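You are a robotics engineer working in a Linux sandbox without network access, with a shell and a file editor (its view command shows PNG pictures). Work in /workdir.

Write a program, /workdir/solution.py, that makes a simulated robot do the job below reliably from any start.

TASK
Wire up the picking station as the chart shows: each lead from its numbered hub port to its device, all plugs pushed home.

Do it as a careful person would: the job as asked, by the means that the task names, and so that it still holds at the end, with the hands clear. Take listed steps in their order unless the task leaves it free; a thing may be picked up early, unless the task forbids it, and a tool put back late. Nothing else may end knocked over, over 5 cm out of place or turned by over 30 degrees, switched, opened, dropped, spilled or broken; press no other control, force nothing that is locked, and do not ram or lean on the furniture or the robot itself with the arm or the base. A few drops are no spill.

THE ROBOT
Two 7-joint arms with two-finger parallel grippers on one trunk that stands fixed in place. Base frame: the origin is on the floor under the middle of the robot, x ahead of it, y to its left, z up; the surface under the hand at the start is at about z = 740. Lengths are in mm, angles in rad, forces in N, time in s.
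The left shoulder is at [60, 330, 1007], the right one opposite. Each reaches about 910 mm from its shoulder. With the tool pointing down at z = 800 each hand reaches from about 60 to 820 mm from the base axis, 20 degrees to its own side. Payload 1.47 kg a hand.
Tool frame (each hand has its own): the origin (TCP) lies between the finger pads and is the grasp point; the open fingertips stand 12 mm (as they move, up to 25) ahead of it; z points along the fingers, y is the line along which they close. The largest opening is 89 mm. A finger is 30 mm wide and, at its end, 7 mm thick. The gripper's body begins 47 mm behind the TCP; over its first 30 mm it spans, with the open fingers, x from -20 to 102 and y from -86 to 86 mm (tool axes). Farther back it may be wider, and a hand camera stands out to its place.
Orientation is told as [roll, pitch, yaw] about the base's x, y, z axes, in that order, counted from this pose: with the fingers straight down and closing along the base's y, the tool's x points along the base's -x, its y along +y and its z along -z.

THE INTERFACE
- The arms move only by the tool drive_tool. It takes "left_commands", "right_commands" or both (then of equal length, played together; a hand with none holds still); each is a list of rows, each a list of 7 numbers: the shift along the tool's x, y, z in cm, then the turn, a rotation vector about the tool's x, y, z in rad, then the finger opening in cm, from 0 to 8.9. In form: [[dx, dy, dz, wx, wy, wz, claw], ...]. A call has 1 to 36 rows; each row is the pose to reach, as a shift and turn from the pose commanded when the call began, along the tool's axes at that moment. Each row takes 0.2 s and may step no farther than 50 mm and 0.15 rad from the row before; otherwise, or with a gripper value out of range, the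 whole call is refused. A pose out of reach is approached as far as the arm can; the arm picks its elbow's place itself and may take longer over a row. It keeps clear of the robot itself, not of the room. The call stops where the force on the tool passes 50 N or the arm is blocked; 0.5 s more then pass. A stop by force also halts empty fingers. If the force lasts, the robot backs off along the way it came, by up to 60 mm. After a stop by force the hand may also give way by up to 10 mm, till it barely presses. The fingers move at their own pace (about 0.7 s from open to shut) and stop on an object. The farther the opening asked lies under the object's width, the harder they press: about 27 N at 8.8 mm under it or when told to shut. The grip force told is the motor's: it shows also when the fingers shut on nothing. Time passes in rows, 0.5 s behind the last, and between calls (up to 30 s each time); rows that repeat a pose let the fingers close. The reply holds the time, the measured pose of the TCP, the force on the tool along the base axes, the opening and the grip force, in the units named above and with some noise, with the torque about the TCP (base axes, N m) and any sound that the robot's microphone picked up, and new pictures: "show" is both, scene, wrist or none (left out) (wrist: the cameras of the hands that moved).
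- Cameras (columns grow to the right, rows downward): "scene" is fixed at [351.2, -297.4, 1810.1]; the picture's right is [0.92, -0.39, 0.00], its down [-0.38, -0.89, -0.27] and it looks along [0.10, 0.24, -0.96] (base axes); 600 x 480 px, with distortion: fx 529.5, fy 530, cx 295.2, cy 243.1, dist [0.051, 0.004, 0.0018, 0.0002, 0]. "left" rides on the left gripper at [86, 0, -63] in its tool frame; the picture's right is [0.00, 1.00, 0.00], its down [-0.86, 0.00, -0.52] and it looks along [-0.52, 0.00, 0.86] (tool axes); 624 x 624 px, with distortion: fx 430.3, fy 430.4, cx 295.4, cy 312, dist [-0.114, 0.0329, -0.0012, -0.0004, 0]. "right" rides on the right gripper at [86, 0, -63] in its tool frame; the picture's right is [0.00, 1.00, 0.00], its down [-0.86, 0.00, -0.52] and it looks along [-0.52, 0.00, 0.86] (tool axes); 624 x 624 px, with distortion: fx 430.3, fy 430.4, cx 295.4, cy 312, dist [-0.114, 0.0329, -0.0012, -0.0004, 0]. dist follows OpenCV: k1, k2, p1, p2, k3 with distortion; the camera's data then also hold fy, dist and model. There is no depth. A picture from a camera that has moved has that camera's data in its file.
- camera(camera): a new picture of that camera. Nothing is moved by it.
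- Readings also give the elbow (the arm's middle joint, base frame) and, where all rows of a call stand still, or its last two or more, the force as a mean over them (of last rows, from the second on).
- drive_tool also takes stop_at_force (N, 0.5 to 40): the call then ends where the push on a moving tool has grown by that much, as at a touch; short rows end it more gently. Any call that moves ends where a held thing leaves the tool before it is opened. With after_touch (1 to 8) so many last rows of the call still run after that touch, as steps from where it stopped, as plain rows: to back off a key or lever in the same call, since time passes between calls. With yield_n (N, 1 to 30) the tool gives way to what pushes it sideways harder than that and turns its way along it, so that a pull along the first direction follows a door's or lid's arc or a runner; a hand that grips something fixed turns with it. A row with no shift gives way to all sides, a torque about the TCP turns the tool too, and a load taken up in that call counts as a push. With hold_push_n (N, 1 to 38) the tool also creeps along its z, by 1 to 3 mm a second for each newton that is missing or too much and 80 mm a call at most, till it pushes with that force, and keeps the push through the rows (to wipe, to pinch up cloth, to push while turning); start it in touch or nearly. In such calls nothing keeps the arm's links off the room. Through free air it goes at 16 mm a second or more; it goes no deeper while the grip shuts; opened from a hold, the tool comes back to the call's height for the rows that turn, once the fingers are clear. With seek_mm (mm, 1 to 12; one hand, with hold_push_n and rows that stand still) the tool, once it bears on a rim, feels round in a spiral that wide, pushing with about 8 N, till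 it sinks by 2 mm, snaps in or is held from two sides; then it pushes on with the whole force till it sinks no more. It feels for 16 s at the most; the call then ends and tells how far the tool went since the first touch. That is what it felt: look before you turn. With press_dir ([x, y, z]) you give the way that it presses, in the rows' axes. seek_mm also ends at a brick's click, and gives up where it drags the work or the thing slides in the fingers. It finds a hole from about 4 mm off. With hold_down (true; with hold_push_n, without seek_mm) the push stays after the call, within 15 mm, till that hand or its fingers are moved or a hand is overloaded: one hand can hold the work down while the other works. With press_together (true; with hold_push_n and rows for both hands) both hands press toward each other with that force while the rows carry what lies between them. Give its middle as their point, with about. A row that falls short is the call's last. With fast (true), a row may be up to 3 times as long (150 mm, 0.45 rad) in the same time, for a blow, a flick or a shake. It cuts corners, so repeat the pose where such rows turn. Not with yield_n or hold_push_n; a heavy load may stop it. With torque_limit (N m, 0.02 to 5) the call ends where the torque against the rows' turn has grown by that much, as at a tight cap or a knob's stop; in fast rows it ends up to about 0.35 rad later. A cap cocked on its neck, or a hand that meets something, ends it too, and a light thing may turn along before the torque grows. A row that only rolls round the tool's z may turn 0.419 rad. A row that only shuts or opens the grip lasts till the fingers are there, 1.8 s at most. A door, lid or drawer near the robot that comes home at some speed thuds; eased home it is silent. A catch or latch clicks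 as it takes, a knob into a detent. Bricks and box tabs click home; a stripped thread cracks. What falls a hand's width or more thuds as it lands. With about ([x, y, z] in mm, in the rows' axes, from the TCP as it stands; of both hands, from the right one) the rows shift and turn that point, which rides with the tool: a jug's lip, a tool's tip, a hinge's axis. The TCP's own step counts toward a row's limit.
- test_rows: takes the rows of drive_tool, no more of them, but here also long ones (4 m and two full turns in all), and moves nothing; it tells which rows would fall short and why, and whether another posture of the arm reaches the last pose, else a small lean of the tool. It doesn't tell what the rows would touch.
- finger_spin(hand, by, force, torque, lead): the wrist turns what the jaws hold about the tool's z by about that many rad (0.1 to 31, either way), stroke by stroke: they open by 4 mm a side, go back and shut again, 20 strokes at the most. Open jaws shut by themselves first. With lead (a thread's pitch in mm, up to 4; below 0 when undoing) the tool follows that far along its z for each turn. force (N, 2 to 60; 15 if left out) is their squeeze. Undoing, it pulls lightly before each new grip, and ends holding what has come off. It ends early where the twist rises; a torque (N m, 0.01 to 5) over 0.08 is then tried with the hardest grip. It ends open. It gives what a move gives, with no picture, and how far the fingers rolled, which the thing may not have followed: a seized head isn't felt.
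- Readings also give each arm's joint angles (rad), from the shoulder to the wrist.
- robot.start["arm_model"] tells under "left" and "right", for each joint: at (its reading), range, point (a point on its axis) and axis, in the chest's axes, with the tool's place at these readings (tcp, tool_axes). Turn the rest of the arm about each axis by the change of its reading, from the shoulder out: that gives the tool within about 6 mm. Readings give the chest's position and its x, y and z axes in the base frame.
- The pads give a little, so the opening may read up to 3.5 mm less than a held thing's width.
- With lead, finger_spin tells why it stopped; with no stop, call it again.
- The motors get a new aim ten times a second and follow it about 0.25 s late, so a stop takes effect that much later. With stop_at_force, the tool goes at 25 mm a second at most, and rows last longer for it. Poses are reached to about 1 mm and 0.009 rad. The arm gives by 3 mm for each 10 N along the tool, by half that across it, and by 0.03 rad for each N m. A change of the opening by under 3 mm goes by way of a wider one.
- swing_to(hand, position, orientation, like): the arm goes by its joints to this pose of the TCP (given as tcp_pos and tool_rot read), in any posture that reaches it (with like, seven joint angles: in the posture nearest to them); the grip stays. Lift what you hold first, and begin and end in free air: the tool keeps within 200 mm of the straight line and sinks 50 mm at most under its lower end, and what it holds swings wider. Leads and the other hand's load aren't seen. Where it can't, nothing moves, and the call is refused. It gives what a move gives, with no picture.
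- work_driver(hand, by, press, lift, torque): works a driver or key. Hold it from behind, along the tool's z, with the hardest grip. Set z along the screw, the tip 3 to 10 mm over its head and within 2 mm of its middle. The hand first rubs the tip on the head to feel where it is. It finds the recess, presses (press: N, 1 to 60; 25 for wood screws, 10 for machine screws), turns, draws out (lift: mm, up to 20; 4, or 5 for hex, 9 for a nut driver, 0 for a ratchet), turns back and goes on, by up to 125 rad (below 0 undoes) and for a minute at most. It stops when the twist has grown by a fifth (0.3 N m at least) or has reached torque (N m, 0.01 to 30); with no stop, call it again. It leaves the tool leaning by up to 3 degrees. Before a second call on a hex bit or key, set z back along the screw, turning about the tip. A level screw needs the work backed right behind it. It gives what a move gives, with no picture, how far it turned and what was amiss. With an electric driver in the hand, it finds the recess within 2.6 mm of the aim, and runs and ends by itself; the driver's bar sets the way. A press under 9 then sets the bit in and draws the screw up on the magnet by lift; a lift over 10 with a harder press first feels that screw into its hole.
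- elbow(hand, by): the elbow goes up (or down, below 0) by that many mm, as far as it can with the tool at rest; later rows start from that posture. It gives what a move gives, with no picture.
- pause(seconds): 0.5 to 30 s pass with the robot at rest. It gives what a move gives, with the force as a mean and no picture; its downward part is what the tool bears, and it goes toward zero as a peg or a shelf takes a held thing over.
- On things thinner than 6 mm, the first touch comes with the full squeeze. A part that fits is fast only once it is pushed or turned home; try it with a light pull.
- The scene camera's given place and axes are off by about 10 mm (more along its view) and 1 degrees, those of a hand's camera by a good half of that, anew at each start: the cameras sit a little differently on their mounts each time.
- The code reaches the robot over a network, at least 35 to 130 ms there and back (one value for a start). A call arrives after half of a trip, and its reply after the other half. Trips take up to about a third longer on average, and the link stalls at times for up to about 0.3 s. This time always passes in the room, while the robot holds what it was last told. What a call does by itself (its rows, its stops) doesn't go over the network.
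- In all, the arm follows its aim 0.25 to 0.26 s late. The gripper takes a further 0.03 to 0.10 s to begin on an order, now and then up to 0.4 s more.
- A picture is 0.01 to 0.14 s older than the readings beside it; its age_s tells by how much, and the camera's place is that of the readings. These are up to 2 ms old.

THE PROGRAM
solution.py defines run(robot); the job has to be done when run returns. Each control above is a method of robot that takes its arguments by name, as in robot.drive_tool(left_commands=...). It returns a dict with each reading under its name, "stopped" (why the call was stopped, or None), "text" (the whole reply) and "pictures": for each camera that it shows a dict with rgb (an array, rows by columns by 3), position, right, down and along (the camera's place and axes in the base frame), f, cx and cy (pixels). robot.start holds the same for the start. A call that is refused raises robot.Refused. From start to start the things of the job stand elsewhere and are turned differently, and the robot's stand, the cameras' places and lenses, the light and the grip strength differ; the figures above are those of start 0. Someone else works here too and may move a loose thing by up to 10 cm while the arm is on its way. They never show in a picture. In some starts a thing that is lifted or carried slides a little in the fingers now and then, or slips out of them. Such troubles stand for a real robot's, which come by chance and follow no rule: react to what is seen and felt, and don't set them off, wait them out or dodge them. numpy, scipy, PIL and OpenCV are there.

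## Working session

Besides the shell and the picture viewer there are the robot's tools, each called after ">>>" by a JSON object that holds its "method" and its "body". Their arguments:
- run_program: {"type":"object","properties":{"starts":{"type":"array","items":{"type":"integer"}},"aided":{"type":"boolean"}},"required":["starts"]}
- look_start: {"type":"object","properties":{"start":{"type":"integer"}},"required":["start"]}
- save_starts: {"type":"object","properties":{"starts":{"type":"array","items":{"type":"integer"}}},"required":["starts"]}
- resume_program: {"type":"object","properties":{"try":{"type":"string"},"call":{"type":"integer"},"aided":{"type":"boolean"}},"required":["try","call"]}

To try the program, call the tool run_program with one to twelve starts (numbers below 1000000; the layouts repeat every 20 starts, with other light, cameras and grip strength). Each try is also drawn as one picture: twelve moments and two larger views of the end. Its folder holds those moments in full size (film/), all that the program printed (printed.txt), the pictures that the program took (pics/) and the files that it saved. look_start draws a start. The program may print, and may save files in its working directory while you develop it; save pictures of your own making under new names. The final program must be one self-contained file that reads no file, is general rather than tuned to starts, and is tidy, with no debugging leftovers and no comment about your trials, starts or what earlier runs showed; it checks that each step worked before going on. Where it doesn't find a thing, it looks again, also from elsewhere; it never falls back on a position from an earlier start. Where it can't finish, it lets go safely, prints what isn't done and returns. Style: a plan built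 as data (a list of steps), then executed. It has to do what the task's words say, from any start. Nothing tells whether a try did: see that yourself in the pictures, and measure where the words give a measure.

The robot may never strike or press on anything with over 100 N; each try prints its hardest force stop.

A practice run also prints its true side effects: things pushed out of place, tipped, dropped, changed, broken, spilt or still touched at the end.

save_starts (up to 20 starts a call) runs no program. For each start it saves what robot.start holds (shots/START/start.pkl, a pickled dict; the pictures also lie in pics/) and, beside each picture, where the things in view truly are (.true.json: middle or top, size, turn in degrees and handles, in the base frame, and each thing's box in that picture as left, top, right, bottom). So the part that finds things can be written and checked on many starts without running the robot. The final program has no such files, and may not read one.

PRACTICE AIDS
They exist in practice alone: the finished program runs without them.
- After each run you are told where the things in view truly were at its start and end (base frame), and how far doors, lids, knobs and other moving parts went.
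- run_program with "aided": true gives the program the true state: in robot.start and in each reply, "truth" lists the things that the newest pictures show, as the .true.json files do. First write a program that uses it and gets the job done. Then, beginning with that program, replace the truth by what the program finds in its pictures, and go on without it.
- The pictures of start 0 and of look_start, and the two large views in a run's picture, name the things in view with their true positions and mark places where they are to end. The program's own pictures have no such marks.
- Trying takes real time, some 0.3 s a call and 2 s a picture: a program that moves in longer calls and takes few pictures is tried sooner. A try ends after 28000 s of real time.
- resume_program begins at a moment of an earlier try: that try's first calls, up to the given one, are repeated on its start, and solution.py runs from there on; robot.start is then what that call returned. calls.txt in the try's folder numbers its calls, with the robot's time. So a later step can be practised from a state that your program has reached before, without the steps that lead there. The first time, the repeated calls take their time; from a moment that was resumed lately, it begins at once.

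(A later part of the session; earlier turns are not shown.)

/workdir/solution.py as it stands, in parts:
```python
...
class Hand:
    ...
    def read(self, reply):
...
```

```bash
cd /workdir/dev; python3 build.py final; cd ..; wc solution.py; awk 'length>120' solution.py; python3 -m pyflakes solution.py 2>&1 | head; python3 - <<'E'
import ast,re
src=open('/workdir/solution.py').read()
t=ast.parse(src)
names=set()
for n in ast.walk(t):
    if isinstance(n,(ast.FunctionDef,ast.ClassDef)): names.add(n.name)
for n in t.body:
    if isinstance(n,ast.Assign):
        for x in ast.walk(n.targets[0]):
            if isinstance(x,ast.Name): names.add(x.id)
print([n for n in names if len(re.findall(r'\b'+n+r'\b',src))<2])
E
grep -n "DEV\|CALLS\|print(" solution.py; sed -n 1,205p solution.py
```

```text
 1736 10192 86376 solution.py
python3.13: No module named pyflakes
[]
1141:        print(trouble)
1145:            print(further)
1736:                print(f"Not done: the {colour} lead is not plugged into {socket}")
"""Wire the picking station: every lead from its hub port to its device.

The hand cameras find the row of sockets and are calibrated on it. Each plug is
then measured from several sides, gripped from above, carried to its socket and
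pushed in until it snaps home. One that stands on its edge is passed from hand to
hand on the way. Lengths are in mm, angles in rad, forces in N.

A pose is (x, y, z, roll, pitch, yaw). A plug's x axis points along its tip. A
hand's x axis points away from its camera and its z axis up along the fingers.
"""
import itertools
from contextlib import contextmanager
from dataclasses import dataclass

import cv2
import numpy as np
from scipy import ndimage
from scipy.optimize import least_squares
from scipy.spatial.transform import Rotation

# ---------------------------------------------------------------- the job

CHART = {  # lead: (hub port, device)
    "red": ("HUB 1", "GRIPPER DRIVE"),
    "blue": ("HUB 2", "BIN CAMERA"),
    "green": ("HUB 3", "ARM LINK"),
    "white": ("HUB 4", "FORCE SENSOR"),
    "orange": ("HUB 5", "WRIST CAMERA"),
    "yellow": ("HUB 6", "SIGNAL LAMP"),
}
SOCKETS = {  # to the left of the hub's middle, along the station's face
    "BIN CAMERA": 385, "GRIPPER DRIVE": 295, "ARM LINK": 205,
    "HUB 1": 115, "HUB 2": 69, "HUB 3": 23, "HUB 4": -23, "HUB 5": -69, "HUB 6": -115,
    "WRIST CAMERA": -205, "FORCE SENSOR": -295, "SIGNAL LAMP": -385,
}
STAGES = (  # lead and sockets, in an order in which the leads that are done cover few loose plugs
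    ("yellow", CHART["yellow"]), ("white", ("FORCE SENSOR",)), ("orange", CHART["orange"]), ("white", CHART["white"]),
    ("blue", ("BIN CAMERA",)), ("red", CHART["red"]), ("blue", CHART["blue"]), ("green", CHART["green"]),
)
SOCKET_HEIGHT = 45.0
STATION_BOXES = np.array([  # low and high corner: into the face, to the left, up
    [[0, -145, 0], [100, 145, 84]],       # hub
    [[0, -424, 0], [100, 424, 73]],       # devices
    [[12, -424, 0], [100, 424, 83]],      # their fins and lenses
    [[20, -405, 0], [60, -365, 124]],     # beacon
    [[135, -330, 0], [400, 330, 450]],    # chart
], float)
BENCH_DEPTH = 300.0  # of the table in front of the station
ELBOW_ROOM = 80.0    # that the gripper needs beside a plug
TABLE_LEVEL = 740.0  # first guess; it is measured along with the station

BODY = np.array([14.0, 8.5, 6.5])  # half sizes of a plug's body
ROUNDING = 1.3
BOOT_END = -24.0
CABLE_LENGTH, CABLE_RADIUS = 370.0, 2.0
TIPS = {  # length, width, height of the metal tip
    "red": (9.5, 5.5, 5.5), "blue": (9.0, 12.0, 4.5), "green": (13.0, 11.7, 8.0),
    "white": (14.0, 3.5, 3.5), "orange": (9.0, 12.0, 4.5), "yellow": (9.5, 5.5, 5.5),
}
FLAT_TIPPED = [colour for colour, (_, width, height) in TIPS.items() if width > height]
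HUES = {  # degrees from, to, and the least saturation
    "red": (-20, 14, 0.36), "orange": (14, 38, 0.36), "yellow": (38, 75, 0.36),
    "green": (100, 175, 0.24), "blue": (205, 245, 0.33),
}
BARE, HIDDEN = 0, 1  # pixel labels; the leads' follow
LABEL = {colour: 2 + i for i, colour in enumerate(CHART)}

# ---------------------------------------------------------------- the robot

TOOL_AXES = np.diag([-1.0, 1.0, -1.0])  # the tool's axes in the hand's
SHOULDER = np.array([60.0, 330, 1007])  # the left one
WRIST_BACK, WRIST_ASIDE = 247.0, 76.0   # from the TCP to the wrist's centre
EASY_SPAN = (175.0, 620.0)              # from the shoulder to the wrist's centre
FULL_SPAN = (120.0, 635.0)
WRIST_MIDDLE, WRIST_PLAY = 3.05, 2.6    # the left hand's yaw, counted from the arm's bearing
REST = np.array([380.0, 510, 1080, 0, 0, np.pi])  # of the left hand
REST_JOINTS = np.array([-0.51, -0.38, 0.0, 2.09, 0.0, 1.43, -0.51])
FINGER_TIP = 25.0                       # below the TCP, at the openings used for plugs
FINGER_HALF = 15.0
CAMERA = np.array([-86.0, 0.0, 63.0])   # in the hand's frame
WIDE_OPEN, PLUG_OPENING, CABLE_OPENING = 88.0, 27.0, 20.0
TRAVEL_HEIGHT = 135.0                   # of the TCP over the table
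ABOVE_LEADS = 240.0                     # the same, where no lead that is plugged in reaches the fingers
HALF_TURN = np.array([0, 0, 0, 0, 0, np.pi])


class Trouble(Exception):
    """A step did not work."""


def turn(angles):
    return Rotation.from_euler("xyz", angles).as_matrix()


def wrap(angle):
    return (angle + np.pi) % (2 * np.pi) - np.pi


def bearing(vector):
    return np.arctan2(vector[1], vector[0])


def place(pose, points):
    """Points given in the frame of pose, in the frame that pose is given in."""
    return pose[:3] + np.asarray(points, float) @ turn(pose[3:]).T


def unplace(pose, points):
    return (np.asarray(points, float) - pose[:3]) @ turn(pose[3:])


def compose(outer, inner):
    angles = Rotation.from_matrix(turn(outer[3:]) @ turn(inner[3:])).as_euler("xyz")
    return np.r_[place(outer, inner[:3]), angles]


def invert(pose):
    return np.r_[unplace(pose, np.zeros(3)), Rotation.from_matrix(turn(pose[3:]).T).as_euler("xyz")]


def mirrored(pose, sign):
    """A pose of the left hand (sign 1) as the right one (sign -1) would take it."""
    return np.asarray(pose, float) * [1, sign, 1, sign, 1, sign]


def lifted(pose, by):
    return pose + np.array([0, 0, by, 0, 0, 0])


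def at_height(pose, z):
    return lifted(pose, z - pose[2])


def levelled(pose):
    return pose * [1, 1, 1, 0, 0, 1]


def lattice(*axes):
    return np.stack(np.meshgrid(*axes, indexing="ij"), -1).reshape(-1, len(axes)).astype(float)


def crosses_box(start, step, low, high, first=0.0, last=1.0):
    """Whether start + t * step is inside the box for some t from first to last."""
    step = np.where(np.abs(step) < 1e-9, 1e-9, step)
    a, b = (low - start) / step, (high - start) / step
    return np.maximum(np.minimum(a, b).max(-1), first) <= np.minimum(np.maximum(a, b).min(-1), last)


def midway(colour):
    """How far to the left the middle between a lead's two sockets is."""
    return np.mean([SOCKETS[socket] for socket in CHART[colour]])


def side_by_side(colour, other):
    """Whether one lead's sockets are both to the left of the other's."""
    return len({SOCKETS[a] > SOCKETS[b] for a in CHART[colour] for b in CHART[other]}) == 1


class Station:
    """The hub and the devices. Its origin is on the table, under the middle of the hub's face."""

    def __init__(self, x, y, z, heading):
        self.pose = np.array([x, y, z, 0, 0, heading])
        self.table = z
        self.heading = heading
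        self.inward = np.array([np.cos(heading), np.sin(heading), 0])

    def local(self, points):
        return unplace(self.pose, points)

    def pose_at(self, ahead, left, up, roll=0.0, pitch=0.0, yaw=0.0):
        return np.r_[place(self.pose, [ahead, left, up]), roll, pitch, yaw + self.heading]

    def holes(self):
        return place(self.pose, [[0, left, SOCKET_HEIGHT] for left in SOCKETS.values()])

    def seat(self, socket):
        """The pose of a plug that is home in this socket."""
        return self.pose_at(-BODY[0], SOCKETS[socket], SOCKET_HEIGHT)

    def in_front(self, points):
        return -self.local(points)[..., 0]

    def corners(self, pose):
        """Whether a plug lies so near the face that the gripper has little room."""
        return self.in_front(pose[:3]) < ELBOW_ROOM - 20

    def beside_loop(self, colour, points):
        """Below 1 at the points where this lead, once it is plugged in, would be in the fingers' way."""
        half = np.ptp([SOCKETS[socket] for socket in CHART[colour]]) / 2
        reach = 30 + 0.9 * np.sqrt((CABLE_LENGTH / 2) ** 2 - half ** 2)
        local = self.local(points)
        return np.hypot(local[..., 0] / (reach + 30), (local[..., 1] - midway(colour)) / (half + 30))

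    def hides(self, points, eye):
        start, end = self.local(eye), self.local(points)
        return np.any([crosses_box(start, end - start, low, high) for low, high in STATION_BOXES], 0)

    def clearance(self, points):
        """The least distance of any of the points from the station."""
        local = self.local(points)[:, None]
        outside = np.maximum(STATION_BOXES[:, 0] - local, local - STATION_BOXES[:, 1])
        return np.linalg.norm(np.maximum(outside, 0), axis=-1).min()
```

>>> {"method": "run_program", "body": {"starts": [410,411,412,413,414,415,416,417,418,419]}}

```text
start 410: the program ran to its end; ended at 848 s after 303 calls; force stops 0; side effects: none; picture: runs/053_start410/film.png
truly, at the start (base frame, mm): blue lead middle [396.0, 282.0, 742.0]; blue plug middle [341.0, 175.0, 746.0], turned 163.0 degrees; blue plug middle [383.0, 162.0, 746.0], turned 163.0 degrees; red lead middle [515.0, 245.0, 742.0]; red plug middle [540.0, 127.0, 746.0], turned -158.0 degrees; red plug middle [580.0, 144.0, 746.0], turned -158.0 degrees; green lead middle [377.0, 55.0, 742.0]; green plug middle [347.0, -64.0, 746.0], turned 176.0 degrees; green plug middle [391.0, -67.0, 746.0], turned 176.0 degrees; orange lead middle [533.0, -97.0, 742.0]; orange plug middle [499.0, 19.0, 746.0], turned 6.0 degrees; orange plug middle [543.0, 23.0, 746.0], turned 6.0 degrees; white lead middle [376.0, -369.0, 742.0]; white plug middle [359.0, -247.0, 746.0], turned -2.0 degrees; white plug middle [403.0, -249.0, 746.0], turned -2.0 degrees; yellow lead middle [546.0, -303.0, 742.0]
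truly, at the end (base frame, mm): blue lead middle [500.0, 227.0, 772.0]; blue plug middle [580.0, 69.0, 785.0], turned -90.0 degrees; red lead middle [471.0, 205.0, 761.0]; red plug middle [581.0, 115.0, 785.0], turned -90.0 degrees; green lead middle [471.0, 116.0, 764.0]; green plug middle [582.0, 23.0, 785.0], turned -90.0 degrees; green plug middle [582.0, 205.0, 785.0], turned -90.0 degrees; orange lead middle [468.0, -138.0, 761.0]; orange plug middle [581.0, -69.0, 785.0], turned -90.0 degrees; orange plug middle [581.0, -205.0, 785.0], turned -90.0 degrees; white lead middle [486.0, -158.0, 768.0]; white plug middle [583.0, -23.0, 785.0], turned -90.0 degrees; white plug middle [583.0, -295.0, 785.0], turned -90.0 degrees; yellow lead middle [488.0, -249.0, 762.0]; yellow plug middle [581.0, -385.0, 785.0], turned -90.0 degrees

start 411: the program ran to its end; ended at 747 s after 273 calls; force stops 0; side effects: none; picture: runs/053_start411/film.png
truly, at the start (base frame, mm): blue lead middle [320.0, 259.0, 742.0]; blue plug middle [337.0, 139.0, 746.0], turned -161.0 degrees; blue plug middle [379.0, 153.0, 746.0], turned -161.0 degrees; red lead middle [503.0, 273.0, 742.0]; red plug middle [492.0, 152.0, 746.0], turned -175.0 degrees; red plug middle [535.0, 156.0, 746.0], turned -175.0 degrees; green lead middle [359.0, 64.0, 753.0]; green plug middle [331.0, -52.0, 746.0], turned -169.0 degrees; green plug middle [374.0, -43.0, 746.0], turned -169.0 degrees; orange lead middle [544.0, -65.0, 742.0]; orange plug middle [497.0, 46.0, 746.0], turned 12.0 degrees; orange plug middle [540.0, 56.0, 746.0], turned 12.0 degrees; white lead middle [296.0, -293.0, 741.0]; white plug middle [339.0, -178.0, 746.0], turned -31.0 degrees;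 white plug middle [377.0, -200.0, 746.0], turned -31.0 degrees; yellow lead middle [480.0, -412.0, 742.0]
truly, at the end (base frame, mm): blue lead middle [499.0, 177.0, 772.0]; blue plug middle [580.0, 19.0, 784.0], turned -90.0 degrees; red lead middle [472.0, 155.0, 761.0]; red plug middle [581.0, 65.0, 785.0], turned -90.0 degrees; green lead middle [474.0, 78.0, 772.0]; green plug middle [582.0, -26.0, 785.0], turned -90.0 degrees; green plug middle [582.0, 155.0, 785.0], turned -90.0 degrees; orange lead middle [468.0, -187.0, 762.0]; orange plug middle [581.0, -119.0, 785.0], turned -90.0 degrees; orange plug middle [581.0, -255.0, 785.0], turned -90.0 degrees; white lead middle [486.0, -208.0, 768.0]; white plug middle [583.0, -73.0, 785.0], turned -90.0 degrees; white plug middle [583.0, -345.0, 785.0], turned -90.0 degrees; yellow lead middle [488.0, -300.0, 763.0]; yellow plug middle [581.0, -165.0, 785.0], turned -90.0 degrees; yellow plug middle [581.0, -435.0, 785.0], turned -90.0 degrees

start 412: the program ran to its end; ended at 1393 s after 479 calls; force stops 0; side effects: none; picture: runs/053_start412/film.png
truly, at the start (base frame, mm): blue lead middle [376.0, 194.0, 742.0]; blue plug middle [285.0, 114.0, 746.0], turned 144.0 degrees; blue plug middle [320.0, 87.0, 746.0], turned 142.0 degrees; red lead middle [389.0, 269.0, 745.0]; red plug middle [425.0, 151.0, 747.0], turned -152.0 degrees; red plug middle [476.0, 183.0, 747.0], turned -146.0 degrees; green lead middle [378.0, -100.0, 742.0]; green plug middle [322.0, -211.0, 746.0], turned 169.0 degrees; green plug middle [378.0, -224.0, 747.0], turned 167.0 degrees; orange lead middle [402.0, -118.0, 743.0]; orange plug middle [421.0, 2.0, 747.0], turned -20.0 degrees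; orange plug middle [461.0, -14.0, 746.0], turned -23.0 degrees; white lead middle [281.0, -418.0, 742.0]; white plug middle [296.0, -296.0, 746.0], turned -17.0 degrees; white plug middle [338.0, -309.0, 746.0], turned -17.0 degrees; yellow lead middle [422.0, -425.0, 742.0]
truly, at the end (base frame, mm): blue lead middle [458.0, 129.0, 766.0]; blue plug middle [531.0, -31.0, 785.0], turned -90.0 degrees; blue plug middle [530.0, 285.0, 785.0], turned -90.0 degrees; red lead middle [427.0, 103.0, 758.0]; red plug middle [531.0, 15.0, 785.0], turned -90.0 degrees; red plug middle [531.0, 195.0, 785.0], turned -90.0 degrees; green lead middle [433.0, -13.0, 765.0]; green plug middle [532.0, 105.0, 785.0], turned -90.0 degrees; green plug middle [533.0, -77.0, 785.0], turned 90.0 degrees; orange lead middle [436.0, -196.0, 763.0]; orange plug middle [530.0, -169.0, 784.0], turned -90.0 degrees; orange plug middle [531.0, -305.0, 785.0], turned -90.0 degrees; white lead middle [436.0, -259.0, 767.0]; white plug middle [533.0, -123.0, 785.0], turned -89.0 degrees; white plug middle [533.0, -395.0, 785.0], turned -91.0 degrees; yellow lead middle [438.0, -350.0, 762.0]
orange lead: the right hand did not get to [ 509.36 -168.31  840.16    0.     -0.      3.14]: stopped in row 7 (right hand): the held thing left the tool; the commanded pose is now the measured one
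orange lead: the plug did not go into HUB 5
no hand gets at the green plug
no hand gets at the green plug
no hand gets at the green plug
no hand gets at the green plug

start 413: the program ran to its end; ended at 814 s after 290 calls; force stops 1, the hardest at 50 N; side effects: none; picture: runs/053_start413/film.png
truly, at the start (base frame, mm): blue lead middle [344.0, 272.0, 742.0]; blue plug middle [303.0, 159.0, 746.0], turned 171.0 degrees; blue plug middle [347.0, 152.0, 746.0], turned 171.0 degrees; red lead middle [499.0, 260.0, 742.0]; red plug middle [475.0, 141.0, 746.0], turned 179.0 degrees; red plug middle [519.0, 140.0, 746.0], turned 179.0 degrees; green lead middle [309.0, 32.0, 742.0]; green plug middle [273.0, -86.0, 746.0], turned 173.0 degrees; green plug middle [317.0, -91.0, 746.0], turned 173.0 degrees; orange lead middle [462.0, -144.0, 742.0]; orange plug middle [468.0, -24.0, 746.0], turned -14.0 degrees; orange plug middle [511.0, -35.0, 746.0], turned -13.0 degrees; white lead middle [282.0, -377.0, 742.0]; white plug middle [313.0, -258.0, 746.0], turned -25.0 degrees; white plug middle [353.0, -277.0, 746.0], turned -25.0 degrees; yellow lead middle [503.0, -313.0, 742.0]
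truly, at the end (base frame, mm): blue lead middle [450.0, 177.0, 772.0]; blue plug middle [530.0, 19.0, 785.0], turned -90.0 degrees; blue plug middle [530.0, 335.0, 785.0], turned -90.0 degrees; red lead middle [422.0, 155.0, 761.0]; red plug middle [531.0, 65.0, 785.0], turned -90.0 degrees; red plug middle [531.0, 245.0, 785.0], turned -90.0 degrees; green lead middle [421.0, 66.0, 763.0]; green plug middle [532.0, -27.0, 785.0], turned -90.0 degrees; green plug middle [532.0, 155.0, 785.0], turned -90.0 degrees; orange lead middle [417.0, -188.0, 761.0]; orange plug middle [530.0, -119.0, 785.0], turned -90.0 degrees; orange plug middle [530.0, -255.0, 785.0], turned -90.0 degrees; white lead middle [436.0, -209.0, 768.0]; white plug middle [533.0, -73.0, 785.0], turned -90.0 degrees; white plug middle [533.0, -345.0, 785.0], turned -90.0 degrees; yellow lead middle [438.0, -298.0, 763.0]

start 414: the program ran to its end; ended at 706 s after 259 calls; force stops 0; side effects: none; picture: runs/053_start414/film.png
truly, at the start (base frame, mm): blue lead middle [342.0, 364.0, 742.0]; blue plug middle [293.0, 253.0, 746.0], turned 167.0 degrees; blue plug middle [336.0, 243.0, 746.0], turned 167.0 degrees; red lead middle [446.0, 287.0, 742.0]; red plug middle [411.0, 171.0, 746.0], turned 174.0 degrees; red plug middle [455.0, 166.0, 746.0], turned 174.0 degrees; green lead middle [315.0, 43.0, 742.0]; green plug middle [279.0, -74.0, 746.0], turned 173.0 degrees; green plug middle [323.0, -79.0, 746.0], turned 173.0 degrees; orange lead middle [397.0, -124.0, 742.0]; orange plug middle [364.0, -9.0, 746.0], turned 6.0 degrees; orange plug middle [407.0, -4.0, 746.0], turned 6.0 degrees; white lead middle [283.0, -332.0, 742.0]; white plug middle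 [260.0, -211.0, 746.0], turned 0.0 degrees; white plug middle [304.0, -210.0, 746.0], turned 0.0 degrees; yellow lead middle [480.0, -366.0, 742.0]
truly, at the end (base frame, mm): blue lead middle [450.0, 227.0, 772.0]; blue plug middle [530.0, 69.0, 785.0], turned -90.0 degrees; blue plug middle [531.0, 385.0, 785.0], turned -90.0 degrees; red lead middle [422.0, 206.0, 761.0]; red plug middle [531.0, 115.0, 785.0], turned -90.0 degrees; red plug middle [531.0, 295.0, 785.0], turned -90.0 degrees; green lead middle [421.0, 116.0, 764.0]; green plug middle [532.0, 23.0, 785.0], turned -90.0 degrees; green plug middle [532.0, 205.0, 785.0], turned -90.0 degrees; orange lead middle [417.0, -137.0, 762.0]; orange plug middle [530.0, -69.0, 785.0], turned -90.0 degrees; orange plug middle [530.0, -205.0, 785.0], turned -90.0 degrees; white lead middle [436.0, -158.0, 769.0]; white plug middle [533.0, -23.0, 785.0], turned -90.0 degrees; white plug middle [533.0, -295.0, 785.0], turned -90.0 degrees; yellow lead middle [438.0, -250.0, 763.0]

start 415: the program ran to its end; ended at 671 s after 232 calls; force stops 0; side effects: none; picture: runs/053_start415/film.png
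truly, at the start (base frame, mm): blue lead middle [407.0, 239.0, 742.0]; blue plug middle [369.0, 125.0, 746.0], turned 172.0 degrees; blue plug middle [413.0, 119.0, 746.0], turned 172.0 degrees; red lead middle [518.0, 211.0, 742.0]; red plug middle [536.0, 91.0, 746.0], turned -161.0 degrees; red plug middle [578.0, 106.0, 746.0], turned -161.0 degrees; green lead middle [444.0, 23.0, 742.0]; green plug middle [376.0, -79.0, 746.0], turned 157.0 degrees; green plug middle [417.0, -97.0, 746.0], turned 157.0 degrees; orange lead middle [515.0, -166.0, 742.0]; orange plug middle [539.0, -45.0, 746.0], turned -37.0 degrees; orange plug middle [574.0, -72.0, 746.0], turned -37.0 degrees; white lead middle [475.0, -342.0, 742.0]; white plug middle [423.0, -230.0, 746.0], turned 15.0 degrees; white plug middle [466.0, -219.0, 746.0], turned 14.0 degrees; yellow lead middle [501.0, -452.0, 743.0]
truly, at the end (base frame, mm): blue lead middle [550.0, 126.0, 771.0]; blue plug middle [631.0, -31.0, 785.0], turned -90.0 degrees; blue plug middle [630.0, 285.0, 785.0], turned -90.0 degrees; red lead middle [522.0, 107.0, 761.0]; red plug middle [631.0, 15.0, 785.0], turned -90.0 degrees; red plug middle [631.0, 195.0, 785.0], turned -90.0 degrees; green lead middle [521.0, 16.0, 764.0]; green plug middle [632.0, -77.0, 785.0], turned -90.0 degrees; green plug middle [632.0, 105.0, 785.0], turned -90.0 degrees; orange lead middle [520.0, -253.0, 762.0]; orange plug middle [631.0, -169.0, 785.0], turned -90.0 degrees; orange plug middle [631.0, -305.0, 785.0], turned -90.0 degrees; white lead middle [536.0, -259.0, 769.0]; white plug middle [633.0, -123.0, 785.0], turned -90.0 degrees; white plug middle [633.0, -395.0, 785.0], turned -90.0 degrees; yellow lead middle [537.0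, -351.0, 763.0]

start 416: the program ran to its end; ended at 724 s after 258 calls; force stops 0; side effects: none; picture: runs/053_start416/film.png
truly, at the start (base frame, mm): blue lead middle [375.0, 207.0, 742.0]; blue plug middle [338.0, 92.0, 746.0], turned 173.0 degrees; blue plug middle [381.0, 86.0, 746.0], turned 173.0 degrees; red lead middle [417.0, 317.0, 742.0]; red plug middle [457.0, 203.0, 746.0], turned -150.0 degrees; red plug middle [495.0, 225.0, 746.0], turned -150.0 degrees; green lead middle [402.0, 17.0, 742.0]; green plug middle [424.0, -77.0, 746.0], turned 174.0 degrees; green plug middle [468.0, -82.0, 746.0], turned 174.0 degrees; orange lead middle [510.0, -95.0, 742.0]; orange plug middle [480.0, 22.0, 746.0], turned 4.0 degrees; orange plug middle [524.0, 25.0, 746.0], turned 4.0 degrees; white lead middle [337.0, -314.0, 742.0]; white plug middle [338.0, -191.0, 746.0], turned -11.0 degrees; white plug middle [381.0, -199.0, 746.0], turned -11.0 degrees; yellow lead middle [526.0, -405.0, 742.0]
truly, at the end (base frame, mm): blue lead middle [500.0, 177.0, 771.0]; blue plug middle [580.0, 19.0, 785.0], turned -90.0 degrees; red lead middle [472.0, 155.0, 761.0]; red plug middle [581.0, 65.0, 785.0], turned -90.0 degrees; green lead middle [475.0, 48.0, 764.0]; green plug middle [582.0, -27.0, 785.0], turned -90.0 degrees; green plug middle [582.0, 155.0, 785.0], turned -90.0 degrees; orange lead middle [467.0, -187.0, 761.0]; orange plug middle [581.0, -119.0, 785.0], turned -90.0 degrees; white lead middle [486.0, -209.0, 768.0]; white plug middle [583.0, -73.0, 785.0], turned -90.0 degrees; yellow lead middle [488.0, -300.0, 762.0]

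start 417: the program ran to its end; ended at 777 s after 280 calls; force stops 0; side effects: none; picture: runs/053_start417/film.png
truly, at the start (base frame, mm): blue lead middle [392.0, 313.0, 742.0]; blue plug middle [360.0, 196.0, 746.0], turned 175.0 degrees; blue plug middle [403.0, 193.0, 746.0], turned 175.0 degrees; red lead middle [456.0, 235.0, 742.0]; red plug middle [399.0, 126.0, 746.0], turned 168.0 degrees; red plug middle [442.0, 117.0, 746.0], turned 168.0 degrees; green lead middle [341.0, 41.0, 742.0]; green plug middle [340.0, -82.0, 746.0], turned -170.0 degrees; green plug middle [383.0, -74.0, 746.0], turned -170.0 degrees; orange lead middle [489.0, 10.0, 742.0]; orange plug middle [481.0, 130.0, 746.0], turned -7.0 degrees; orange plug middle [525.0, 125.0, 746.0], turned -7.0 degrees; white lead middle [334.0, -423.0, 742.0]; white plug middle [338.0, -300.0, 746.0], turned -12.0 degrees; white plug middle [381.0, -309.0, 746.0], turned -12.0 degrees; yellow lead middle [556.0, -372.0, 742.0]
truly, at the end (base frame, mm): blue lead middle [499.0, 176.0, 772.0]; blue plug middle [580.0, 19.0, 785.0], turned -90.0 degrees; blue plug middle [580.0, 334.0, 785.0], turned -87.0 degrees; red lead middle [472.0, 160.0, 762.0]; red plug middle [581.0, 65.0, 785.0], turned -90.0 degrees; red plug middle [581.0, 245.0, 785.0], turned -90.0 degrees; green lead middle [471.0, 65.0, 764.0]; green plug middle [582.0, -27.0, 785.0], turned -90.0 degrees; green plug middle [582.0, 155.0, 785.0], turned -90.0 degrees; orange lead middle [468.0, -187.0, 761.0]; orange plug middle [581.0, -119.0, 785.0], turned -90.0 degrees; orange plug middle [581.0, -255.0, 785.0], turned -90.0 degrees; white lead middle [486.0, -209.0, 768.0]; white plug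 middle [583.0, -73.0, 785.0], turned -90.0 degrees; white plug middle [583.0, -345.0, 785.0], turned -90.0 degrees; yellow lead middle [488.0, -298.0, 762.0]

start 418: the program ran to its end; ended at 733 s after 259 calls; force stops 0; side effects: none; picture: runs/053_start418/film.png
truly, at the start (base frame, mm): blue lead middle [360.0, 263.0, 742.0]; blue plug middle [336.0, 144.0, 746.0], turned 179.0 degrees; blue plug middle [380.0, 144.0, 746.0], turned 179.0 degrees; red lead middle [558.0, 286.0, 742.0]; red plug middle [501.0, 184.0, 746.0], turned 152.0 degrees; red plug middle [540.0, 164.0, 746.0], turned 152.0 degrees; green lead middle [356.0, -43.0, 742.0]; green plug middle [379.0, -163.0, 746.0], turned -159.0 degrees; green plug middle [420.0, -148.0, 746.0], turned -159.0 degrees; orange lead middle [460.0, -45.0, 742.0]; orange plug middle [461.0, 76.0, 746.0], turned -11.0 degrees; orange plug middle [504.0, 67.0, 746.0], turned -11.0 degrees; white lead middle [443.0, -513.0, 742.0]; white plug middle [381.0, -407.0, 746.0], turned 20.0 degrees; white plug middle [422.0, -392.0, 746.0], turned 20.0 degrees; yellow lead middle [453.0, -434.0, 745.0]
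truly, at the end (base frame, mm): blue lead middle [500.0, 127.0, 772.0]; blue plug middle [580.0, -31.0, 785.0], turned -90.0 degrees; blue plug middle [580.0, 285.0, 785.0], turned -90.0 degrees; red lead middle [472.0, 99.0, 762.0]; red plug middle [581.0, 15.0, 785.0], turned -90.0 degrees; red plug middle [581.0, 195.0, 785.0], turned -90.0 degrees; green lead middle [471.0, 16.0, 764.0]; green plug middle [583.0, -77.0, 785.0], turned -90.0 degrees; green plug middle [582.0, 105.0, 785.0], turned -90.0 degrees; orange lead middle [468.0, -240.0, 762.0]; orange plug middle [581.0, -169.0, 785.0], turned -90.0 degrees; orange plug middle [581.0, -305.0, 785.0], turned -90.0 degrees; white lead middle [486.0, -259.0, 769.0]; white plug middle [583.0, -123.0, 785.0], turned -90.0 degrees; white plug middle [583.0, -395.0, 785.0], turned -90.0 degrees; yellow lead middle [488.0, -352.0, 763.0]

start 419: the program ran to its end; ended at 754 s after 273 calls; force stops 0; side effects: none; picture: runs/053_start419/film.png
truly, at the start (base frame, mm): blue lead middle [312.0, 251.0, 742.0]; blue plug middle [314.0, 130.0, 746.0], turned -168.0 degrees; blue plug middle [357.0, 139.0, 746.0], turned -169.0 degrees; red lead middle [379.0, 157.0, 743.0]; red plug middle [404.0, 36.0, 746.0], turned -144.0 degrees; red plug middle [439.0, 62.0, 746.0], turned -144.0 degrees; green lead middle [332.0, -116.0, 742.0]; green plug middle [308.0, -237.0, 746.0], turned 179.0 degrees; green plug middle [352.0, -237.0, 746.0], turned 179.0 degrees; orange lead middle [407.0, -167.0, 742.0]; orange plug middle [408.0, -45.0, 746.0], turned -15.0 degrees; orange plug middle [451.0, -57.0, 746.0], turned -15.0 degrees; white lead middle [349.0, -465.0, 742.0];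 white plug middle [318.0, -345.0, 746.0], turned 4.0 degrees; white plug middle [362.0, -342.0, 746.0], turned 4.0 degrees; yellow lead middle [518.0, -396.0, 742.0]
truly, at the end (base frame, mm): blue lead middle [449.0, 76.0, 771.0]; blue plug middle [531.0, -81.0, 785.0], turned -90.0 degrees; blue plug middle [530.0, 234.0, 785.0], turned -87.0 degrees; red lead middle [424.0, 66.0, 762.0]; red plug middle [531.0, -35.0, 785.0], turned -90.0 degrees; red plug middle [531.0, 145.0, 785.0], turned -90.0 degrees; green lead middle [421.0, -34.0, 764.0]; green plug middle [533.0, -126.0, 785.0], turned -90.0 degrees; green plug middle [532.0, 55.0, 785.0], turned -90.0 degrees; orange lead middle [418.0, -291.0, 762.0]; orange plug middle [531.0, -219.0, 785.0], turned -90.0 degrees; orange plug middle [531.0, -355.0, 785.0], turned -90.0 degrees; white lead middle [436.0, -309.0, 769.0]; white plug middle [533.0, -173.0, 785.0], turned -90.0 degrees; white plug middle [533.0, -445.0, 785.0], turned -90.0 degrees; yellow lead middle [439.0, -396.0, 763.0]
```

```bash
cd /workdir/dev; cp ../solution.py final25.py; mkdir -p old25; cp p*.py old25/; cat chk.py; python3 chk.py 053_start410 053_start411 053_start412 053_start413 053_start414; ls ../runs/053_start413; cat ../runs/053_start413/printed.txt; grep -n -i "stop\|force" ../runs/053_start413/calls.txt | head -20; head -5 ../runs/053_start413/calls.txt
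```

```text
"""chk.py RUNPREFIX... : the last four inspection pictures of each try, cut to the row of plugs"""
import sys,glob,os
from PIL import Image,ImageDraw
D=[d for p in sys.argv[1:] for d in sorted(glob.glob(f'/workdir/runs/{p}*'))]
W,H=470,170
out=Image.new('RGB',(4*W,H*len(D)))
for r,d in enumerate(D):
    F=[f for f in sorted(glob.glob(d+'/pics/*.png'),key=lambda f:int(os.path.basename(f).split('_')[0])) if 'scene' not in f][-4:]
    for c,f in enumerate(F):
        out.paste(Image.open(f).convert('RGB').crop((0,55,624,281)).resize((W,H),Image.LANCZOS),(c*W,r*H))
    ImageDraw.Draw(out).text((3,r*H+H-14),os.path.basename(d),fill=(255,255,0))
out.save('/workdir/v/a.png')
calls.txt
film
film.png
pics
printed.txt
solution.py
1 5.1 s drive_tool
2 6.3 s drive_tool
3 8.7 s drive_tool
4 10.8 s drive_tool
5 12.8 s drive_tool
```

View /workdir/v/a.png

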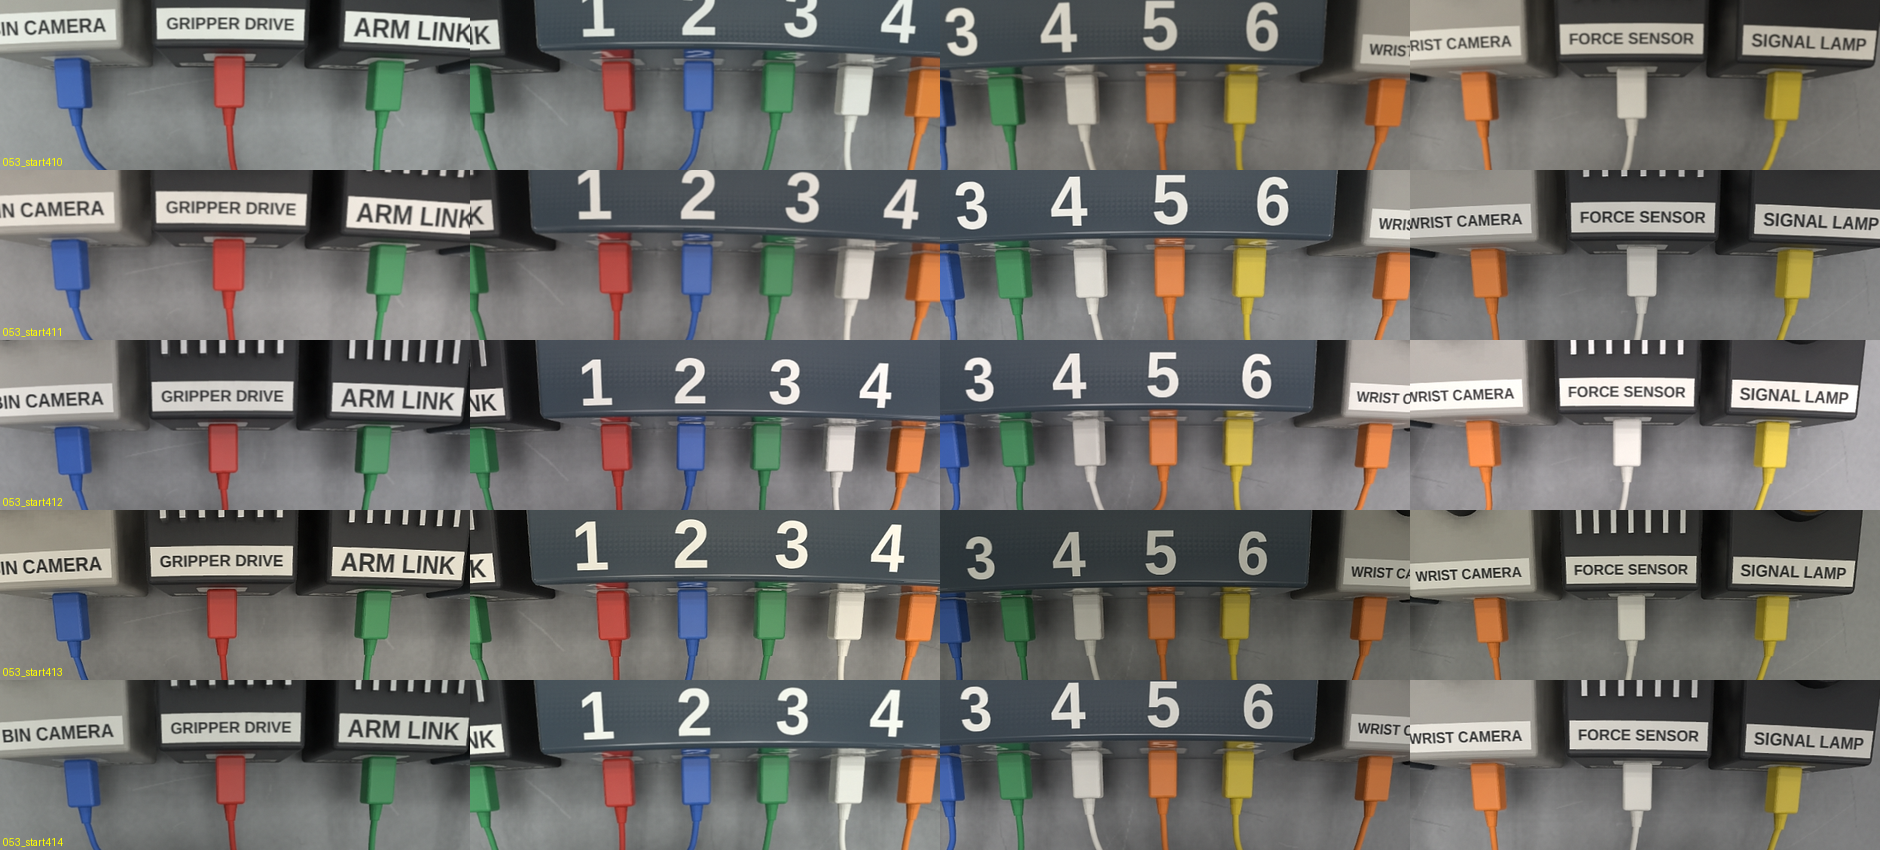

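```bash
cd /workdir/dev; python3 chk.py 053_start415 053_start416 053_start417 053_start418 053_start419; cp ../v/a.png ../v/b.png; awk '{print $3}' ../runs/053_start413/calls.txt | sort | uniq -c; awk '{print NF}' ../runs/053_start413/calls.txt | sort | uniq -c; awk 'NF>4' ../runs/053_start413/calls.txt | head -40; ls ../runs/053_start413/film
```

```text
    290 s
    290 4
00_0s.png
01_22s.png
02_66s.png
03_94s.png
04_125s.png
05_170s.png
06_243s.png
07_301s.png
08_387s.png
09_483s.png
10_692s.png
11_814s.png
```

View /workdir/v/b.png

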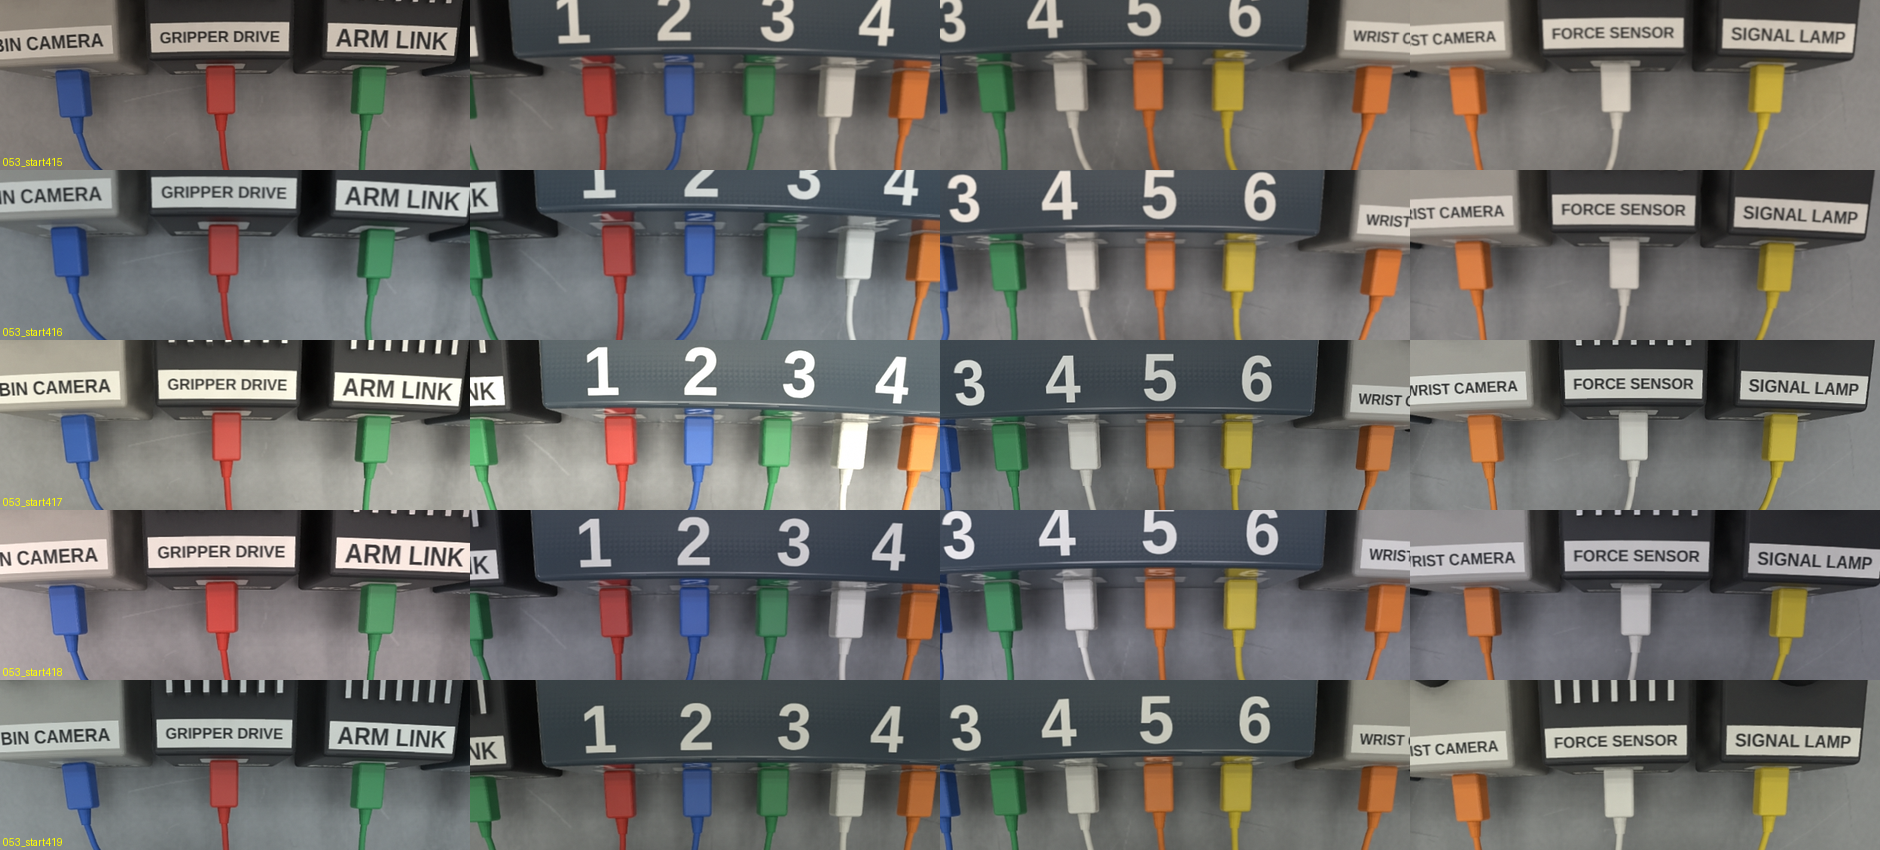

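View /workdir/runs/053_start413/film.png

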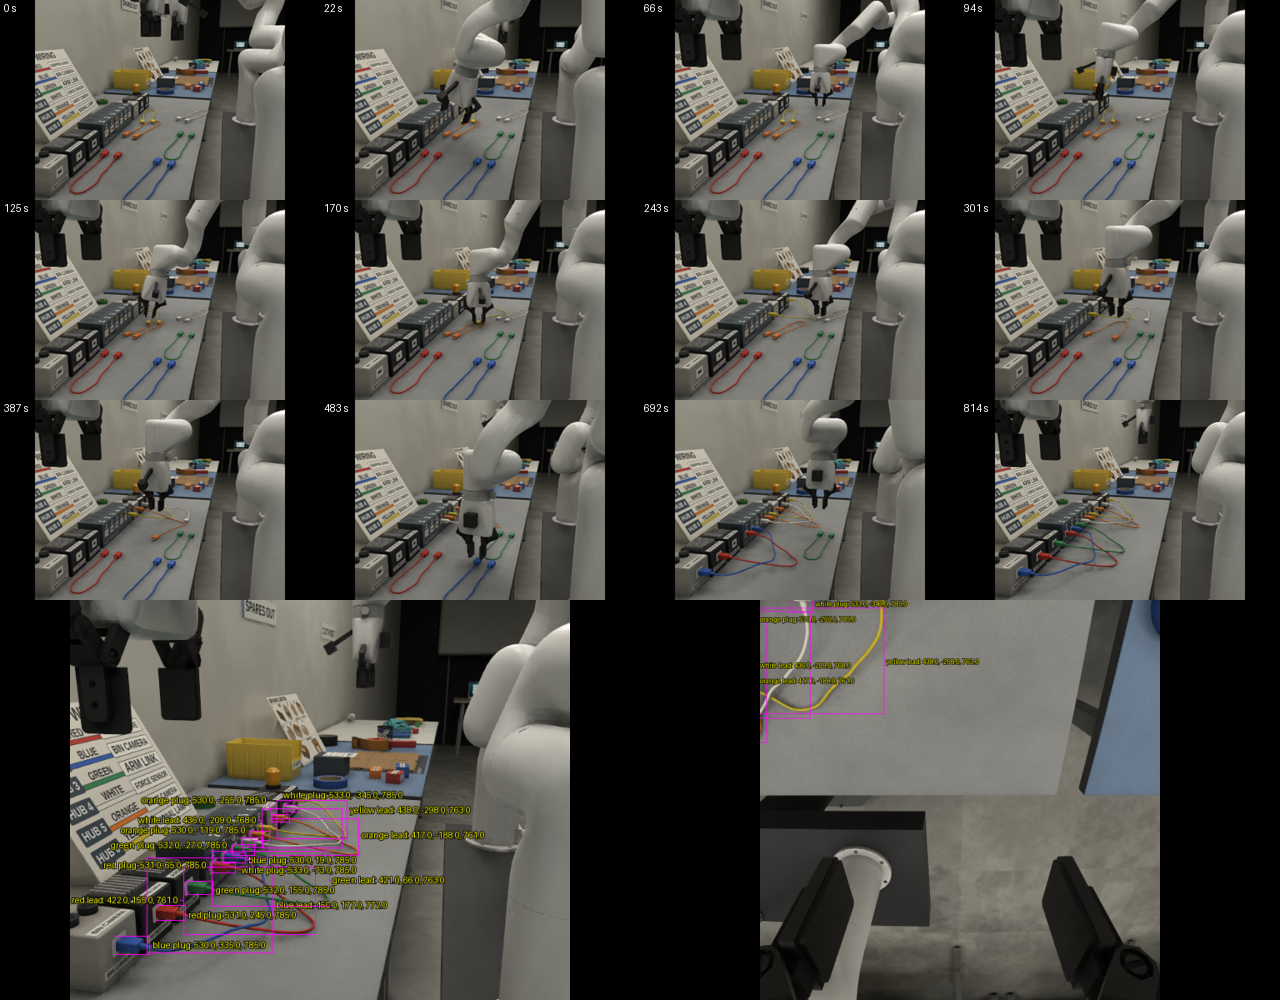

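```bash
cd /workdir/dev; python3 build.py dev 5; sed -n 1,150p p3_hand.py
```

```text
# ---------------------------------------------------------------- moving a hand

class Hand:
    """One arm with its gripper and camera. Its yaw counts on past half a turn, as the wrist is wound."""

    def __init__(self, robot, side):
        self.robot, self.side = robot, side
        self.sign = 1 if side == "left" else -1
        self.shoulder = SHOULDER * [1, self.sign, 1]
        self.mount = np.zeros(6)
        self.opening = WIDE_OPEN
        self.read(robot.start)
        self.aim = self.pose  # the pose that the arm is taken to be commanded to

    def call(self, control, **arguments):
        try:
            return getattr(self.robot, control)(**arguments)
        except self.robot.Refused as refusal:
            raise Trouble(f"the robot refused {control}: {refusal}") from None

    def read(self, reply):
        self.joints = np.array(reply[f"{self.side}_joint angles"])
        self.pose = np.r_[reply[f"{self.side}_tcp_pos"], reply[f"{self.side}_tool_rot"]]
        wound = self.middle_yaw(self.pose) + self.sign * self.joints[6]
        self.pose[5] = wound + wrap(self.pose[5] - wound)
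        self.width = reply[f"{self.side}_width"]
        self.force = np.array(reply.get(f"{self.side}_mean force", reply[f"{self.side}_force"]))
        return reply

    def middle_yaw(self, pose):
        return bearing(pose[:3] - self.shoulder) + self.sign * WRIST_MIDDLE

    def span(self, pose):
        """From the shoulder to the wrist's centre, with the hand at this pose."""
        up = turn(pose[3:])[:, 2]
        span = pose[:3] + WRIST_BACK * up - self.shoulder
        across = span - (span @ up) * up
        return span - WRIST_ASIDE * across / np.linalg.norm(across)

    def reaches(self, pose):
        return (FULL_SPAN[0] < np.linalg.norm(self.span(pose)) < FULL_SPAN[1]
                and abs(wrap(pose[5] - self.middle_yaw(pose))) < WRIST_PLAY)

    def carries(self, start, end):
        """Whether the hand gets from one pose to the other without turning the long way round."""
        return self.reaches(start) and self.reaches(end) and abs(self.wound(end)[5] - self.wound(start)[5]) < 3.6

    def strain(self, pose):
        """Grows with the way to the pose, and steeply where the arm is folded, stretched out or near the other."""
        span = np.linalg.norm(self.span(pose))
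        return span / 300 + abs(span - np.clip(span, *EASY_SPAN)) / 10 + max(-self.sign * pose[1] - 180, 0) / 15

    def within_reach(self, pose):
        span = self.span(pose)
        length = np.linalg.norm(span)
        return pose + np.r_[span * (np.clip(length, *EASY_SPAN) / length - 1), 0, 0, 0]

    def wound(self, pose):
        """The same pose, with the yaw that the wrist can get to."""
        middle = self.middle_yaw(pose)
        return np.r_[pose[:5], middle + wrap(pose[5] - middle)]

    def drive(self, poses, show="none", **options):
        axes = turn(self.aim[3:]) @ TOOL_AXES
        rows = [[*((pose[:3] - self.aim[:3]) @ axes / 10).tolist(),
                 *Rotation.from_matrix(axes.T @ turn(pose[3:]) @ TOOL_AXES).as_rotvec().tolist(),
                 self.opening / 10] for pose in poses]
        reply = self.read(self.call("drive_tool", **{f"{self.side}_commands": rows}, show=show, **options))
        arrived = not reply["stopped"] and self.is_at(poses[-1], 2.0)
        self.aim = 0.55 * poses[-1] + 0.45 * self.pose if arrived else self.pose
        return reply

    def move(self, *targets, step=40.0, hold=0, show="none", **options):
        """Go through the targets in straight lines. Returns the last reply; a stop ends the move."""
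        while True:
            poses = [self.aim]
            for target in map(self.wound, targets):
                change = target - poses[-1]
                count = int(max(np.linalg.norm(change[:3]) / step, np.linalg.norm(change[3:]) / 0.13)) + 1
                poses += list(np.linspace(poses[-1], target, count + 1)[1:])
            poses = poses[1:]
            too_far = (i for i, pose in enumerate(poses) if i == 36 - hold or abs(pose[5] - self.pose[5]) > 2.8)
            count = next(too_far, None)
            if count is None:
                return self.drive(poses + poses[-1:] * hold, show, **options)
            reply = self.drive(poses[:count], **options)
            if reply["stopped"] or not self.is_at(poses[count - 1], 15):
                return reply
            targets = poses[count:]

    def is_at(self, pose, within=4.0):
        error = pose - self.pose
        return np.linalg.norm(error[:3]) < within and np.abs(wrap(error[3:])).max() < 0.02 + 0.008 * within

    def go(self, *targets, within=4.0, **options):
        """Like move, but the hand has to arrive."""
        stopped = self.move(*targets, **options)["stopped"]
        if not stopped and not self.is_at(targets[-1], within) and self.is_at(targets[-1], 15):
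            stopped = self.move(targets[-1], **options)["stopped"]
        if stopped or not self.is_at(targets[-1], within):
            raise Trouble(f"the {self.side} hand did not get to {targets[-1].round(2)}: {stopped or 'out of reach'}")

    def settle(self, pose):
        for _ in range(2):
            if not self.is_at(pose, 1.0):
                self.go(pose, hold=1)

    def grip(self, opening, show="none"):
        self.opening = opening
        return self.drive([self.aim] * 2, show)

    def give_way(self, by):
        """Follow the pull of a cable that has caught on the fingers, till it slackens."""
        for _ in range(3):
            pull = np.linalg.norm(self.force[:2])
            if pull > 2.5:
                print("  give way", self.force)  # DEV
                self.move(self.pose + np.r_[by * self.force[:2] / pull, 0, 0, 0, 0], step=6, hold=3, stop_at_force=4)

    def rise(self, height):
        """Lift the empty hand gently. If a cable clings to the fingers, give it slack and rise out of its reach."""
        for options in [{"stop_at_force": 4}] * 6 + [{"step": 2}]:
            target = at_height(self.pose, TABLE_LEVEL + height)
            if self.pose[2] > target[2] - 10 or not self.move(target, hold=2, **options)["stopped"]:
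                return
            print("  clings", self.pose, self.force)  # DEV
            self.give_way(30)
            height = ABOVE_LEADS

    def swing(self, pose, joints):
        """Go to the pose by the joints, into the posture that is nearest to these angles."""
        self.read(self.call("swing_to", hand=self.side, position=pose[:3].tolist(),
                            orientation=wrap(pose[3:]).tolist(), like=joints.tolist()))
        self.aim = self.pose

    def route(self, target):
        """The corners of a way to the target that stays above the station."""
        level = TABLE_LEVEL + TRAVEL_HEIGHT
        rise = [at_height(self.pose, level)] if self.pose[2] < level - 30 else []
        arrive = [at_height(target, level)] if target[2] < level - 30 else []
        return [*rise, *arrive, target]

    def approach(self, target):
        """Come down to the target from above, and stand exactly there."""
        self.go(*self.route(at_height(target, TABLE_LEVEL + TRAVEL_HEIGHT)), within=25)
        self.go(target, step=10, hold=1, stop_at_force=10)
        self.settle(target)

    def look(self, pose):
        """Take a picture from this pose, or from as near to it as the arm gets."""
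```

>>> {"method": "resume_program", "body": {"try": "053_start413", "call": 0}}

```text
refused: call: 1 to 290 in that try
```

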